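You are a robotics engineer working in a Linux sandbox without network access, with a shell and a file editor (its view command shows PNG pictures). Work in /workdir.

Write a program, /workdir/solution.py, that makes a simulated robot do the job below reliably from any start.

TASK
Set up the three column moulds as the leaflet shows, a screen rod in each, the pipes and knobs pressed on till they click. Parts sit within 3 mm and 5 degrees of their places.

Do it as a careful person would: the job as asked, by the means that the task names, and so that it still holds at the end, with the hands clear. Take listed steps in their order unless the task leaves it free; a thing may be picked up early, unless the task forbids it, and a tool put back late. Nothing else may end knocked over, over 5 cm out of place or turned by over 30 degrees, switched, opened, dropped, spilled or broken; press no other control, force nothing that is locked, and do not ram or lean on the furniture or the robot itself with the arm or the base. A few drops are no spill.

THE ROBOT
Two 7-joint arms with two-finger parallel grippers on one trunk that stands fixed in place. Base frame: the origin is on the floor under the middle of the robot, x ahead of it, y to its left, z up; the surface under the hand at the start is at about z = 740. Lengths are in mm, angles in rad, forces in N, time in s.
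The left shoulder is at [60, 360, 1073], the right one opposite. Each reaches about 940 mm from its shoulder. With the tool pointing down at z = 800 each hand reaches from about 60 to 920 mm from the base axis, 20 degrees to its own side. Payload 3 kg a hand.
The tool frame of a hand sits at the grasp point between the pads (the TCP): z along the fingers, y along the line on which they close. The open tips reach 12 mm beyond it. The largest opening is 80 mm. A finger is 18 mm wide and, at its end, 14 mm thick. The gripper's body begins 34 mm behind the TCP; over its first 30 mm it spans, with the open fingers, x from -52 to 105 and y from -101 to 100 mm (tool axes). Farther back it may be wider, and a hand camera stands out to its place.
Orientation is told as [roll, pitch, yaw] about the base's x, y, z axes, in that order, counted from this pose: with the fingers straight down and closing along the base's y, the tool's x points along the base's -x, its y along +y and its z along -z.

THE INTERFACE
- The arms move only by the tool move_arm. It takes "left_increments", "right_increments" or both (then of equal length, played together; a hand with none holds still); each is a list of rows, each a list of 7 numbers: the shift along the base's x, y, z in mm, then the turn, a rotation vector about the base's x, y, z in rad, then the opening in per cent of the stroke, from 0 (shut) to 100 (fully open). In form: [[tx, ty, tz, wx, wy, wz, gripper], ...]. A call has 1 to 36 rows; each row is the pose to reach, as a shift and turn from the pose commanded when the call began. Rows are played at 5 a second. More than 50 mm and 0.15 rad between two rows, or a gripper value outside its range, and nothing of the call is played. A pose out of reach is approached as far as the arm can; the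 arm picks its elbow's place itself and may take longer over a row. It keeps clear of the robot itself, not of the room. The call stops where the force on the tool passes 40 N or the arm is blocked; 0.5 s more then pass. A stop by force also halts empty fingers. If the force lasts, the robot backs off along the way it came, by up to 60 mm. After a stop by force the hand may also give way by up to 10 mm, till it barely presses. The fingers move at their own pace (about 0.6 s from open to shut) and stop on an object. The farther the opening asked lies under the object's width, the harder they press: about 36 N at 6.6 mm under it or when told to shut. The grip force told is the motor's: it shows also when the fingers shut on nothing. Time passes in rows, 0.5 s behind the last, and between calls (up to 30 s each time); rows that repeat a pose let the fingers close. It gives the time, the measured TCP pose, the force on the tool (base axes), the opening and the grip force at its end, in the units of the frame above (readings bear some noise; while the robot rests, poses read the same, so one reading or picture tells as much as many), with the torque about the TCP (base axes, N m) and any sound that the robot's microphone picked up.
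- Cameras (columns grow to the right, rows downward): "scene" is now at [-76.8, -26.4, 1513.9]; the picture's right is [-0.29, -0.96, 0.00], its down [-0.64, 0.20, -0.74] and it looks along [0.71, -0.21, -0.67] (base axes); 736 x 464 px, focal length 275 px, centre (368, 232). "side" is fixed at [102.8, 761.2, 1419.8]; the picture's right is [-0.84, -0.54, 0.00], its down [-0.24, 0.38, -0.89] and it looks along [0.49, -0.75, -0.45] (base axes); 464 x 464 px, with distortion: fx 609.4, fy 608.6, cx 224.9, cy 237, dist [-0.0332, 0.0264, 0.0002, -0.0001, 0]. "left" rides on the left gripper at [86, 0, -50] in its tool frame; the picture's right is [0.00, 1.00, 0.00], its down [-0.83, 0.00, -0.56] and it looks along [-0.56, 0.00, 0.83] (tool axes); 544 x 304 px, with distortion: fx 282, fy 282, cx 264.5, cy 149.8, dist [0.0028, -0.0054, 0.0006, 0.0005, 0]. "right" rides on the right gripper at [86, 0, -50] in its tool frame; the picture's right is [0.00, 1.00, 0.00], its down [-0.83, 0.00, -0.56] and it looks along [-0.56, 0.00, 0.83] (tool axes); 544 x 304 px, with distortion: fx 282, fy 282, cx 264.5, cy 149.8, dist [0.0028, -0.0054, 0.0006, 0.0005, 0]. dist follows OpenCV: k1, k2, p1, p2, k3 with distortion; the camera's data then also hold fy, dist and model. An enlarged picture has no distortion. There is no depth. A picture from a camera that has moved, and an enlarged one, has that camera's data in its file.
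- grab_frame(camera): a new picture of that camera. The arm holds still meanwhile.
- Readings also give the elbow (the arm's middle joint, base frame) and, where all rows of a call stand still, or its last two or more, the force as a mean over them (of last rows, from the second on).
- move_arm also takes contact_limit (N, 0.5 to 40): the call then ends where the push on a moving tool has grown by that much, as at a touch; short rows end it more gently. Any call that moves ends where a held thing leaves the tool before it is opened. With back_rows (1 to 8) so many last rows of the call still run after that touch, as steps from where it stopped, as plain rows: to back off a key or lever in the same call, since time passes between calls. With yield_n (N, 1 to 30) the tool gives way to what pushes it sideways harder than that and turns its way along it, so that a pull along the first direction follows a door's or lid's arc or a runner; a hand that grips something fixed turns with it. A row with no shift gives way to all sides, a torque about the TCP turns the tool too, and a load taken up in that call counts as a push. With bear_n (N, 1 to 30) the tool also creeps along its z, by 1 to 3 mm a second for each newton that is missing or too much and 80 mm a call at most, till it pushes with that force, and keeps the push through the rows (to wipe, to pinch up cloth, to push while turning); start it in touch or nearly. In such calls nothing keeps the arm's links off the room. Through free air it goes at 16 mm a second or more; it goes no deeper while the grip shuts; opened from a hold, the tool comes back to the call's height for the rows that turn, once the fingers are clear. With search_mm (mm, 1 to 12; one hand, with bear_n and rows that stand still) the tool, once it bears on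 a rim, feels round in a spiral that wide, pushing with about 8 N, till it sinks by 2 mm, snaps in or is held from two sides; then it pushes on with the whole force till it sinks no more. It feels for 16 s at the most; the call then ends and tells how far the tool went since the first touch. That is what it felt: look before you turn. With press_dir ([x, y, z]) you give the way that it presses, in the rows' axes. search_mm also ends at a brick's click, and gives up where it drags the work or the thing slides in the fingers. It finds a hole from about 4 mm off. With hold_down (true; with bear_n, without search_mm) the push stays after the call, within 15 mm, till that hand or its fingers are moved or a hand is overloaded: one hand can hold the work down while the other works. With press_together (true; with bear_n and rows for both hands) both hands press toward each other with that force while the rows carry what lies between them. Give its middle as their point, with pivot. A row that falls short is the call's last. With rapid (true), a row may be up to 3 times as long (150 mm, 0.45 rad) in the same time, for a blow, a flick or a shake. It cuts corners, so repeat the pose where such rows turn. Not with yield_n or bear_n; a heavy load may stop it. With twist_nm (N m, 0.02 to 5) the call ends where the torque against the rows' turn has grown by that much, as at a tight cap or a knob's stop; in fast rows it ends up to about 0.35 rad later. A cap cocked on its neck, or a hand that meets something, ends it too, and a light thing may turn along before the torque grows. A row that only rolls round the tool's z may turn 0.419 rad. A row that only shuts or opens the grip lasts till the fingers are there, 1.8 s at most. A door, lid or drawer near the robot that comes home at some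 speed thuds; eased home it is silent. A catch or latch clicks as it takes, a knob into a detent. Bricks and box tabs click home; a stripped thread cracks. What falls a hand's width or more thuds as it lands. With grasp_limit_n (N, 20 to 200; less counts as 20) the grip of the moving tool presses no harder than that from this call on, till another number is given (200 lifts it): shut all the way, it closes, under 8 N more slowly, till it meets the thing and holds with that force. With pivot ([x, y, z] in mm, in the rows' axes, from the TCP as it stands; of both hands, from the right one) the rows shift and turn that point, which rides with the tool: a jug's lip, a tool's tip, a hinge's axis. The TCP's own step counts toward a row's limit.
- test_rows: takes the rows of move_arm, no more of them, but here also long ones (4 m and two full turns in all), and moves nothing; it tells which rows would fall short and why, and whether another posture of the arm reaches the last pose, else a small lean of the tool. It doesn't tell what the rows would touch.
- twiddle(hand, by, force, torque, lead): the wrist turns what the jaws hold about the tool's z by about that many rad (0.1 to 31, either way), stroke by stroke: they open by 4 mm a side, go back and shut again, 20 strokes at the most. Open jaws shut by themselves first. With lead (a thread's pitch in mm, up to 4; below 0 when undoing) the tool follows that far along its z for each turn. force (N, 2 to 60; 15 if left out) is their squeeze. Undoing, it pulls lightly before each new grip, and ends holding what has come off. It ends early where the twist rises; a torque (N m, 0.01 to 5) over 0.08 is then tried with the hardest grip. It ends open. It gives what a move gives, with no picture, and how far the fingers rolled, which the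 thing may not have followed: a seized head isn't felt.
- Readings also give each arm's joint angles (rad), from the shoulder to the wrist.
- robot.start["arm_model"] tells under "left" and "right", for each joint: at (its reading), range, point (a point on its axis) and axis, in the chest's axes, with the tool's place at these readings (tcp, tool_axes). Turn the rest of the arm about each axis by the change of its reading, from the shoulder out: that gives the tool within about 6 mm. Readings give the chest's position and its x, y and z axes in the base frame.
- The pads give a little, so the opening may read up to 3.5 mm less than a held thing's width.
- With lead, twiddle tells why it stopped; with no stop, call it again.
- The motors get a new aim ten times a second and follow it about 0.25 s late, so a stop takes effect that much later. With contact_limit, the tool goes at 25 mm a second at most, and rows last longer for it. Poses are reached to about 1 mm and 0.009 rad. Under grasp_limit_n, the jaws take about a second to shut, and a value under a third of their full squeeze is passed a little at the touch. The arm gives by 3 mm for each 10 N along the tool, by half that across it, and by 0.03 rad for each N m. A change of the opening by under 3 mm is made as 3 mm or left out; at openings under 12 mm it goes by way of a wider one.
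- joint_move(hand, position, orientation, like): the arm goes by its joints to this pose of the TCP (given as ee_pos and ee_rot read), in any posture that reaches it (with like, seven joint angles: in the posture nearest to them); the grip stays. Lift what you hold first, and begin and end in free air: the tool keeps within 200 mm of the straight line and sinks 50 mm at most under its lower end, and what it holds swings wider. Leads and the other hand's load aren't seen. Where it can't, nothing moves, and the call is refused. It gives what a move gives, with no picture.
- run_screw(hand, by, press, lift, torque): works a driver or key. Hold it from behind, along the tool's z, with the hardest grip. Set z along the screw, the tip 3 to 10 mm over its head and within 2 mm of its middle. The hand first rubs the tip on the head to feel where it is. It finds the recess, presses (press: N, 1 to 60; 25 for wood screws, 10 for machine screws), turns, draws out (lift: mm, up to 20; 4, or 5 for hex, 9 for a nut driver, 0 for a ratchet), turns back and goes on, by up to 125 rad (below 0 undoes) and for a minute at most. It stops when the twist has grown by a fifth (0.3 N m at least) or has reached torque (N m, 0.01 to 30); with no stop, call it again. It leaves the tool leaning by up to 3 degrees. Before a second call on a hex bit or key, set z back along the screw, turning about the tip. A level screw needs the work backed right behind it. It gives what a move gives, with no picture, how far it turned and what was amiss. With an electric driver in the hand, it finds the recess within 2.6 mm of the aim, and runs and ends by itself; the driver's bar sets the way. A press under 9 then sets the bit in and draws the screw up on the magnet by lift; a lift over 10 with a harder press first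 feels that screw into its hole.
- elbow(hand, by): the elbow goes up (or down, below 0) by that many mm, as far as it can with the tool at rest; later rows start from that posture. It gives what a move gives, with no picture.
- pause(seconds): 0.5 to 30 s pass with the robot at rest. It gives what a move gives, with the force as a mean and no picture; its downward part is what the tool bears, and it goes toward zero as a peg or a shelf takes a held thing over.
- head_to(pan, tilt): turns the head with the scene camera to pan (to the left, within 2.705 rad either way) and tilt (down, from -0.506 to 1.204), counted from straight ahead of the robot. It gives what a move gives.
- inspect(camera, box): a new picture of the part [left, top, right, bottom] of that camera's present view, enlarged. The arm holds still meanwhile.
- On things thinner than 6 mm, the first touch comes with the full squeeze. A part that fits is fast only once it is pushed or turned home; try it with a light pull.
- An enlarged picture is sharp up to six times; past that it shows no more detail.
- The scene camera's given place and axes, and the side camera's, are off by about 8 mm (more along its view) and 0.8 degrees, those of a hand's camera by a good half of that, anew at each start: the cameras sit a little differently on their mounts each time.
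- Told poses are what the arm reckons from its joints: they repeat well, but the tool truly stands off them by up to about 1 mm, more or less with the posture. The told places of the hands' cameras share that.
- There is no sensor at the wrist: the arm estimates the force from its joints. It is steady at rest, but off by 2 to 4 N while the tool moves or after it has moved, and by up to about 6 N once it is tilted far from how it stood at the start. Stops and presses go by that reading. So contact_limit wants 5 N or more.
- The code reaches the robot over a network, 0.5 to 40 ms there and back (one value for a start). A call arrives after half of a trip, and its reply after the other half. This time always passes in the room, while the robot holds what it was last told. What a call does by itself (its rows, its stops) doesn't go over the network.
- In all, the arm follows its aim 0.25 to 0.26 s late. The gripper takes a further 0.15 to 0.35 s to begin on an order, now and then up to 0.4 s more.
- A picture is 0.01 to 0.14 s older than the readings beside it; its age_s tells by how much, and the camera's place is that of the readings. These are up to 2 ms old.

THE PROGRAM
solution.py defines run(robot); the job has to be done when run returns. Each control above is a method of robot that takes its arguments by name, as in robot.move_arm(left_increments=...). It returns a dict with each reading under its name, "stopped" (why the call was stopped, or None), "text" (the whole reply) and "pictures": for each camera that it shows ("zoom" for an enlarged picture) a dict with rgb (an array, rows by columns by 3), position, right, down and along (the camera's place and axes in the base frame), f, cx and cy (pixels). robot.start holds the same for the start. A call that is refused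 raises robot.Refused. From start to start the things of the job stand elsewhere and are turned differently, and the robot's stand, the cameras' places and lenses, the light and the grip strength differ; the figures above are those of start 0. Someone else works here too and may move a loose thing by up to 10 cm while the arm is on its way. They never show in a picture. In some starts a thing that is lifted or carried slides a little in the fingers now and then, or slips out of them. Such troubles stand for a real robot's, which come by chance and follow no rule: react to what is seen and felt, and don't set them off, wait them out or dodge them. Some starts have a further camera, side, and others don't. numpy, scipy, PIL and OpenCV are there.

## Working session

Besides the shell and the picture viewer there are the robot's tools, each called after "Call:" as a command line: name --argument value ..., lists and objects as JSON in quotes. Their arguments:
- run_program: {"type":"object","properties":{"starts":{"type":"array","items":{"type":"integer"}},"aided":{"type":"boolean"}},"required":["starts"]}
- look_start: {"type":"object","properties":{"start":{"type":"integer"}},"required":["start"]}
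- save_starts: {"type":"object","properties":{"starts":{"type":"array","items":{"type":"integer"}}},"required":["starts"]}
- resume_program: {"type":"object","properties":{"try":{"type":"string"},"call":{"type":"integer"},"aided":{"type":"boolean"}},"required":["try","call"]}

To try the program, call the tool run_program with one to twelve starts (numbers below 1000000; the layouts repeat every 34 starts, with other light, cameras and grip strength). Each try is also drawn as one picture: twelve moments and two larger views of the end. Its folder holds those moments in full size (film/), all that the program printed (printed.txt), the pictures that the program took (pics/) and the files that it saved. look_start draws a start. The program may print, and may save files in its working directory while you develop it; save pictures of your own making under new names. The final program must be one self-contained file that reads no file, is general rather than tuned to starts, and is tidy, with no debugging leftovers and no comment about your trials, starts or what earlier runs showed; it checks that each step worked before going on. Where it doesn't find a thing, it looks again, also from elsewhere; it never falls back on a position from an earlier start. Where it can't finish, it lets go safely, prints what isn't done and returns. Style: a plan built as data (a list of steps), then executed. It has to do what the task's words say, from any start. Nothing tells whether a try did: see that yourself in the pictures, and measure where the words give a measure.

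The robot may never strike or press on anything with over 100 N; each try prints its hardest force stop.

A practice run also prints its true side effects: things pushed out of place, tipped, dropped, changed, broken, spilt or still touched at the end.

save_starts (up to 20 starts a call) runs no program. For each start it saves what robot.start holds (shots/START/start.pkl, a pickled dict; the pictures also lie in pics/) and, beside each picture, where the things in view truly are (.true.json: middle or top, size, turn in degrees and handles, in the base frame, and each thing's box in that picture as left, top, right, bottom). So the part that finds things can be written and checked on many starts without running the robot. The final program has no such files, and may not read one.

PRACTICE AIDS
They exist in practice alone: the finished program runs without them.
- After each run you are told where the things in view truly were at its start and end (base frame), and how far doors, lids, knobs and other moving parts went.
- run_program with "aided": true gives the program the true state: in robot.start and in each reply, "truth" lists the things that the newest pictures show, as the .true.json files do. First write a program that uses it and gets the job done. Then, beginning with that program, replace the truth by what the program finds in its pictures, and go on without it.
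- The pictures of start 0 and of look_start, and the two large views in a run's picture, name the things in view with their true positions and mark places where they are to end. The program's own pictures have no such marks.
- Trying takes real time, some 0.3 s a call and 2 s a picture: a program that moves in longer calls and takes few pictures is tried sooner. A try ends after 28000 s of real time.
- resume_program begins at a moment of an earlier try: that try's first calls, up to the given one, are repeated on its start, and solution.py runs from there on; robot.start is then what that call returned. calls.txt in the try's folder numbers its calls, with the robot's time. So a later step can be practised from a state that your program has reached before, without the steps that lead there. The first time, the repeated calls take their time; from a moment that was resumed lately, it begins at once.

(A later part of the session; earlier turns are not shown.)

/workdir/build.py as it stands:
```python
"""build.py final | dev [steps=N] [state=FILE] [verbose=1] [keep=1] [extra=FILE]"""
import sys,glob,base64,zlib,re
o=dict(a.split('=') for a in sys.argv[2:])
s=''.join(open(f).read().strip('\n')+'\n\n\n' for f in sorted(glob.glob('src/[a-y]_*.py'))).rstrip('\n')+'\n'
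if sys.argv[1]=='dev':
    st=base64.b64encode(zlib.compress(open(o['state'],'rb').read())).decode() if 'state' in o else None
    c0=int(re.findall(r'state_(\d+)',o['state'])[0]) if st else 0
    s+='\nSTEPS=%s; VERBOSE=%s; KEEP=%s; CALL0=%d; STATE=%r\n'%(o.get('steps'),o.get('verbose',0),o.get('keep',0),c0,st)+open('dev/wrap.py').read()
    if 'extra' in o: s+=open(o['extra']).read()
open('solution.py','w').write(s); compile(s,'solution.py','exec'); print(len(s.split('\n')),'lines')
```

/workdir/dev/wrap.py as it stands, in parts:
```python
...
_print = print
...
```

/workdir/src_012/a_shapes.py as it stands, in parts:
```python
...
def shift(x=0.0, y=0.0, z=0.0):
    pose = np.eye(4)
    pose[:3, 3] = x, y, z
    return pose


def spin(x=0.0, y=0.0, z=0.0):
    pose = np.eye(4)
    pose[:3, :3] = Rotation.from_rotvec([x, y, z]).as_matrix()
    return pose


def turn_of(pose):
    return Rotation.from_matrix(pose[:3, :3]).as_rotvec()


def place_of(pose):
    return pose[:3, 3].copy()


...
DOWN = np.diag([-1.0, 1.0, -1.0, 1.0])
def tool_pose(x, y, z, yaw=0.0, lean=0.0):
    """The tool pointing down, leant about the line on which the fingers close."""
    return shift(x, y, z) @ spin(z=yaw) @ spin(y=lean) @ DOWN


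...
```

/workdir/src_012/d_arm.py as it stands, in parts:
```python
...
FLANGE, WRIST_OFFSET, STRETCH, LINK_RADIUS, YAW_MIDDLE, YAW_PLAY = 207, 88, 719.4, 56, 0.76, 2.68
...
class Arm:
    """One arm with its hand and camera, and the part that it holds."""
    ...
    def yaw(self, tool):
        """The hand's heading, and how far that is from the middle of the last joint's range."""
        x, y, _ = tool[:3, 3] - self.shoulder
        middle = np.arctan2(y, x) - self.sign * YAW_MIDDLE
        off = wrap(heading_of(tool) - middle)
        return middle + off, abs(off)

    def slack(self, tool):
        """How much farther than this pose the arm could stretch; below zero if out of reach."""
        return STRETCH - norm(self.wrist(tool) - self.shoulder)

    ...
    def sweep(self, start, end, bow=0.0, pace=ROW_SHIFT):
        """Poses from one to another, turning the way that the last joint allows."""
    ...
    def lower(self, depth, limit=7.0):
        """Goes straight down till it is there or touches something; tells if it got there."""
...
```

```bash
cd /workdir && cat > dev/x_rows.py <<'E'
def run(robot):
    arm = Arm(robot, 'right')
    def rows(poses): return [np.r_[place_of(p) - place_of(arm.aim), turn_of(p @ inv(arm.aim)), 100].tolist() for p in poses]
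    def test(goal):
        poses = arm.sweep(arm.aim, shift(z=150) @ goal, pace=100)[1::3] + [shift(z=150) @ goal, goal]
        t = time.time(); r = robot.test_rows(right_increments=rows(poses)); r['dt'] = time.time() - t
        return r
    r = test(tool_pose(650, -300, 830)); _print({k: v for k, v in r.items() if k != 'pictures'})
    r = test(tool_pose(1100, -300, 830)); _print({k: v for k, v in r.items() if k != 'pictures'})
    for x, y in ((620, -250), (800, -550)):
      for flip in (0, np.pi):
        for lean in (0.6, 0.9, 1.2):
            out = ''
            for az in np.radians(np.arange(0, 360, 30)):
                g = shift(x, y, 830) @ spin(z=az) @ spin(y=-lean) @ spin(z=flip) @ DOWN
                r = test(g); ok = arm.slack(g) > 0 and arm.yaw(g)[1] < YAW_PLAY
                out += ' %s%s' % ('m' if ok else '-', 'x' if 'short' in r['text'] and 'no row' not in r['text'].lower() else 'o')
                with open('texts.txt', 'a') as h: _print(x, y, flip, lean, round(np.degrees(az)), ok, '%.2f' % r['dt'], repr(r['text']), file=h)
            _print(x, y, '%.1f' % flip, lean, out)
E
python build.py dev extra=dev/x_rows.py
```

```text
1573 lines
```

Call:
run_program --starts '[0]' --aided true

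```text
start 0: the program ran to its end; ended at 1 s after 146 calls; force stops 0; side effects: none; picture: runs/013_start0/film.png
truly, at the start (base frame, mm): foot bung middle [619.0, 35.0, 757.0], turned -112.0 degrees; flower screen rod middle [631.0, -514.0, 811.0], turned -110.0 degrees; guide lid middle [641.0, -611.0, 750.0], turned -61.0 degrees; foot bung middle [737.0, -23.0, 757.0], turned -91.0 degrees; flower screen rod middle [727.0, -518.0, 811.0], turned -84.0 degrees; guide lid middle [754.0, -614.0, 750.0], turned -88.0 degrees; foot bung middle [885.0, 38.0, 757.0], turned -83.0 degrees; flower screen rod middle [814.0, -512.0, 811.0], turned -106.0 degrees; guide lid middle [830.0, -626.0, 750.0], turned -91.0 degrees; pipe yoke middle [692.0, -325.0, 745.0], turned -85.0 degrees; mould pipe middle [641.0, -87.0, 795.0], turned 27.0 degrees; pull knob middle [608.0, -211.0, 751.0], turned 18.0 degrees; mould pipe middle [727.0, -110.0, 795.0], turned 2.0 degrees; pull knob middle [598.0, -280.0, 751.0], turned -6.0 degrees; mould pipe middle [847.0, -107.0, 795.0], turned 19.0 degrees; pull knob middle [612.0, -373.0, 751.0], turned -5.0 degrees
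truly, at the end (base frame, mm): foot bung middle [619.0, 35.0, 757.0], turned -112.0 degrees; flower screen rod middle [631.0, -514.0, 811.0], turned -110.0 degrees; guide lid middle [641.0, -611.0, 750.0], turned -61.0 degrees; foot bung middle [737.0, -23.0, 757.0], turned -91.0 degrees; flower screen rod middle [727.0, -518.0, 811.0], turned -84.0 degrees; guide lid middle [754.0, -614.0, 750.0], turned -88.0 degrees; foot bung middle [885.0, 38.0, 757.0], turned -83.0 degrees; flower screen rod middle [814.0, -512.0, 811.0], turned -106.0 degrees; guide lid middle [830.0, -626.0, 750.0], turned -91.0 degrees; pipe yoke middle [692.0, -325.0, 745.0], turned -85.0 degrees; mould pipe middle [641.0, -87.0, 795.0], turned 27.0 degrees; pull knob middle [608.0, -211.0, 751.0], turned 18.0 degrees; mould pipe middle [727.0, -110.0, 795.0], turned 2.0 degrees; pull knob middle [598.0, -280.0, 751.0], turned -6.0 degrees; mould pipe middle [847.0, -107.0, 795.0], turned 19.0 degrees; pull knob middle [612.0, -373.0, 751.0], turned -5.0 degrees
foot bung', 'centre': [737.0, -23.0, 757.0], 'size': [56.0, 56.0, 34.0], 'yaw': -91.0, 'tilt': 0, 'foot_top_z': [740.0, 774.0]}, {'name': 'flower screen rod', 'centre': [727.0, -518.0, 811.0], 'size': [43.0, 43.0, 142.0], 'yaw': -84.0, 'tilt': 0, 'foot_top_z': [740.0, 882.0]}, {'name': 'guide lid', 'centre': [754.0, -614.0, 750.0], 'size': [56.0, 56.0, 20.0], 'yaw': -88.0, 'tilt': 0, 'foot_top_z': [740.0, 760.0]}, {'name': 'foot bung', 'centre': [885.0, 38.0, 757.0], 'size': [56.0, 56.0, 34.0], 'yaw': -83.0, 'tilt': 0, 'foot_top_z': [740.0, 774.0]}, {'name': 'flower screen rod', 'centre': [814.0, -512.0, 811.0], 'size': [43.0, 43.0, 142.0], 'yaw': -106.0, 'tilt': 0, 'foot_top_z': [740.0, 882.0]}, {'name': 'guide lid', 'centre': [830.0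, -626.0, 750.0], 'size': [56.0, 56.0, 20.0], 'yaw': -91.0, 'tilt': 0, 'foot_top_z': [740.0, 760.0]}, {'name': 'pipe yoke', 'centre': [692.0, -325.0, 745.0], 'size': [282.0, 64.0, 10.0], 'yaw': -85.0, 'tilt': 0, 'foot_top_z': [740.0, 750.0]}, {'name': 'mould pipe', 'centre': [641.0, -87.0, 795.0], 'size': [50.0, 49.0, 110.0], 'yaw': 27.0, 'tilt': 0, 'foot_top_z': [740.0, 850.0]}, {'name': 'pull knob', 'centre': [608.0, -211.0, 751.0], 'size': [23.0, 23.0, 22.0], 'yaw': 18.0, 'tilt': 0, 'foot_top_z': [740.0, 762.0]}, {'name': 'mould pipe', 'centre': [727.0, -110.0, 795.0], 'size': [50.0, 49.0, 110.0], 'yaw': 2.0, 'tilt': 0, 'foot_top_z': [740.0, 850.0]}, {'name': 'pull knob', 'centre': [598.0, -280.0, 751.0], 'size': [23.0, 23.0, 22.0], 'yaw': -6.0, 'tilt': 0, 'foot_top_z': [740.0, 762.0]}, {'name': 'mould pipe', 'centre': [847.0, -107.0, 795.0], 'size': [50.0, 49.0, 110.0], 'yaw': 19.0, 'tilt': 0, 'foot_top_z': [740.0, 850.0]}, {'name': 'pull knob', 'centre': [612.0, -373.0, 751.0], 'size': [23.0, 23.0, 22.0], 'yaw': -5.0, 'tilt': 0, 'foot_top_z': [740.0, 762.0]}], 'dt': 0.6304690837860107}
620 -250 0.0 0.6  mo mo mo mo mo mo mx -x -o mo mo mo
620 -250 0.0 0.9  mo mo mo mo mo mo mx -x -o mo mo mo
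620 -250 0.0 1.2  mx mo mo mo mo mo -x -x -o mo mo mo
620 -250 3.1 0.6  mx -x -o mo mo mo mo mo mo mo mo mo
620 -250 3.1 0.9  mo -o -o mo mo mo mo mo mo mo mo mo
620 -250 3.1 1.2  mx -o -o mo mo mo -x -x mo mo mo mo
800 -550 0.0 0.6  mo mo mo mo -x -x -x -x -x mo mo mo
800 -550 0.0 0.9  mo mo mo -x -x -x -x -x -x mo mo mo
800 -550 0.0 1.2  mo mo mo -x -x -x -x -x -x mo mo mo
800 -550 3.1 0.6  mo -o mo mo -x -x -x -x -x mo mo mo
800 -550 3.1 0.9  mo -o mo -x -x -x -x -x -x mo mo mo
800 -550 3.1 1.2  mx -o mo -x -x -x -x -x -x mo mo mo
```

```bash
cd /workdir && cut -c1-420 runs/013_start0/printed.txt | head -2; grep -E "True|False" runs/013_start0/texts.txt | awk 'NR==1'| cut -c1-500; grep " True " runs/013_start0/texts.txt | grep short | cut -c1-420
```

```text
{'stopped': None, 'text': 'every row is in reach', 'every row is in reach': '', 'truth': [{'name': 'foot bung', 'centre': [619.0, 35.0, 757.0], 'size': [56.0, 56.0, 34.0], 'yaw': -112.0, 'tilt': 0, 'foot_top_z': [740.0, 774.0]}, {'name': 'flower screen rod', 'centre': [631.0, -514.0, 811.0], 'size': [43.0, 43.0, 142.0], 'yaw': -110.0, 'tilt': 0, 'foot_top_z': [740.0, 882.0]}, {'name': 'guide lid', 'centre': [641.0, -
{'stopped': None, 'text': 'right hand would fall short: row 2, 3, 4 (row 2: the arm is stretched; short by 59.0 mm and 0.0 rad; no clear posture reaches the last pose from here)', 'right hand would fall short': 'row 2, 3, 4 (row 2: the arm is stretched; short by 59.0 mm and 0.0 rad; no clear posture reaches the last pose from here)', 'truth': [{'name': 'foot bung', 'centre': [619.0, 35.0, 757.0], 'size': [56.0, 56.0,
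620 -250 0 0.6 0 True 0.15 'every row is in reach'
620 -250 0 0.6 180 True 1.89 'right hand would fall short: row 9, 10, 11 (row 9: joint 2, 7 at its end (1 is at the shoulder); short by 3.0 mm and 0.454 rad; another posture of the arm reaches the last pose)'
620 -250 0 0.9 180 True 1.97 'right hand would fall short: row 10, 11 (row 10: joint 2, 7 at its end (1 is at the shoulder); short by 1.0 mm and 0.454 rad; another posture of the arm reaches the last pose)'
620 -250 0 1.2 0 True 0.40 'right hand would fall short: row 6 (row 6: joint 5, 7 at its end (1 is at the shoulder); short by 71.0 mm and 0.017 rad; another posture of the arm reaches the last pose)'
620 -250 3.141592653589793 0.6 0 True 1.75 'right hand would fall short: row 9, 10, 11 (row 9: joint 7 at its end (1 is at the shoulder); short by 1.0 mm and 0.209 rad; another posture of the arm reaches the last pose)'
620 -250 3.141592653589793 1.2 0 True 1.78 'right hand would fall short: row 11 (row 11: joint 2, 5 at its end (1 is at the shoulder); short by 81.0 mm and 0.017 rad; another posture of the arm reaches the last pose)'
800 -550 3.141592653589793 1.2 0 True 1.99 'right hand would fall short: row 11 (row 11: joint 6, 7 at its end (1 is at the shoulder); short by 50.0 mm and 0.017 rad; another posture of the arm reaches the last pose)'
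```

```bash
cd /workdir && grep -A14 " 143 \| 137 .*sight" runs/012_start12/log.txt | sed -n 1,22p | cut -c1-170; python - <<'E'
import cv2
a=cv2.imread('runs/012_start12/v0145_aim.jpg'); cv2.imwrite('pics/m.png',a)
E
for s in 1 2 3 5 6 7 8 9 10 11 12 13; do echo -n "$s: "; grep -c "lower False" runs/012_start$s/log.txt | tr '\n' ' '; grep -c lined runs/012_start$s/log.txt | tr '\n' ' '; grep " press " runs/012_start$s/log.txt | grep -o "\[[0-9, -]*\] [TF]" | tr '\n' ' '; echo; done
```

```text
 143   207    held [-0.31 -0.19 -0.4 ] [-2. -2. -2.] w 48.8 grip 34.0
 145   212    inhand [0.66 3.13 1.08] [41.  5.  7.] 0.32 1.00 true[825.0, -387.0, 873.0] tilt 0 d=[ 0.58 -1.52  0.85]
 145   212    aim [-0.21  0.36  0.1 ] ['0.59 0.96']
 149   216    lined F [-1.5 -0.3 -0.4] foot [ 0.4  -0.02 14.97] tilt 4 w 48.8
 151   218    lower True F [-1.5  0.1  6.8] foot [ 0.3  -0.12  2.57] tilt 4 w 48.8
 154   221       !  ['heard: snap']
 155   222    press [11, 18, 24, 5] True F [ 0.2 -1.2  4.6] foot [ 1.2  -0.94  1.38] tilt 5 w 48.6
 156   223    let go F [ 1.2 -1.7  3.5] foot [ 0.51 -0.39  1.58] tilt 8 w 48.6
 159   226    seat [-0.2   0.54  0.94] [ 2.  1. -0.] 0.95 0.95 true[824.0, -390.0, 825.0] tilt 0 d=[0.42 0.82 0.94]
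 159   226 == STEP 6 yoke 0
 159   226 fetch right yoke [ 727.13 -323.91] lean 0.00 hold 31 0.0 [ 672. -304.] cost 101
 161   229    sight [-0.71 -0.4 ] 0.98 0.78 true[726.0, -325.0, 745.0] tilt 0 d=[0.43 0.68 0.  ]
 163   231    sight [1.43 0.13] 0.63 0.75 true[726.0, -325.0, 745.0] tilt 0 d=[1.85 0.82 0.  ]
 165   234    lower True F [-1.4  0.6  1.4] tcp [ 720.7 -363.3  755.4] w 48.6
 166   236    held [ 0.25 -0.03  0.6 ] [-2. -5.  0.] w 30.4 grip 34.1
1: 2 16 [8, 13, 18, 24, 3] T [10, 17, 22, 3] T [14, 20, 6] T [10, 15, 6] T [11, 15, 3] T [9, 14, 5] T 
2: 3 16 [5, 12, 18, 24, 1] T [6, 12, 18, 23, 2] T [8, 14, 20, 24, 2] T [10, 16, 20, 4] T [9, 15, 20, 4] T [8, 14, 18, 3] T 
3: 1 16 [10, 16, 20, 1] T [6, 12, 18, 22, 2] T [10, 12, 19, 0] T [8, 14, 20, 3] T [8, 13, 18, 4] T [7, 12, 17, 2] T 
5: 0 16 [11, 17, 21, 2] T [11, 17, 23, 4] T [12, 18, 23, 4] T [9, 14, 2] T [9, 14, 19, 3] T [10, 14, 2] T 
6: 0 16 [12, 18, 23, 3] T [13, 19, 25, 3] T [13, 18, 4] T [11, 14, 3] T [12, 15, 4] T [9, 14, 4] T 
7: 0 16 [14, 20, 5] T [14, 19, 24, 5] T [13, 18, 21, 4] T [10, 15, 19, 2] T [11, 16, 21, 4] T [10, 13, 2] T 
8: 3 8 [14, 20, 24, 3] T [11, 16, 20, 2] T [11, 16, 23, 3] T 
9: 3 16 [12, 18, 24, 3] T [8, 14, 20, 25, 3] T [12, 18, 23, 3] T [11, 16, 4] T [13, 18, 4] T [11, 15, 3] T 
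10: 1 16 [12, 17, 23, 27, 6] T [12, 16, 22, 4] T [13, 19, 26, 5] T [11, 16, 3] T [15, 19, 6] T [11, 16, 21, 4] T 
11: 2 17 [7, 14, 19, 4] T [9, 16, 20, 5] T [14, 19, 25, 3] T [11, 18, 5] T [13, 18, 3] T [12, 16, 2] T 
12: 3 16 [8, 14, 20, 25, 4] T [8, 15, 18, 27, 5] T [11, 18, 24, 5] T [10, 14, 4] T [11, 15, 4] T [12, 16, 5] T 
13: 1 16 [7, 13, 19, 24, 3] T [10, 16, 22, 3] T [11, 16, 22, 2] T [9, 14, 1] T [9, 15, 19, 2] T [8, 14, 18, 2] T 
```

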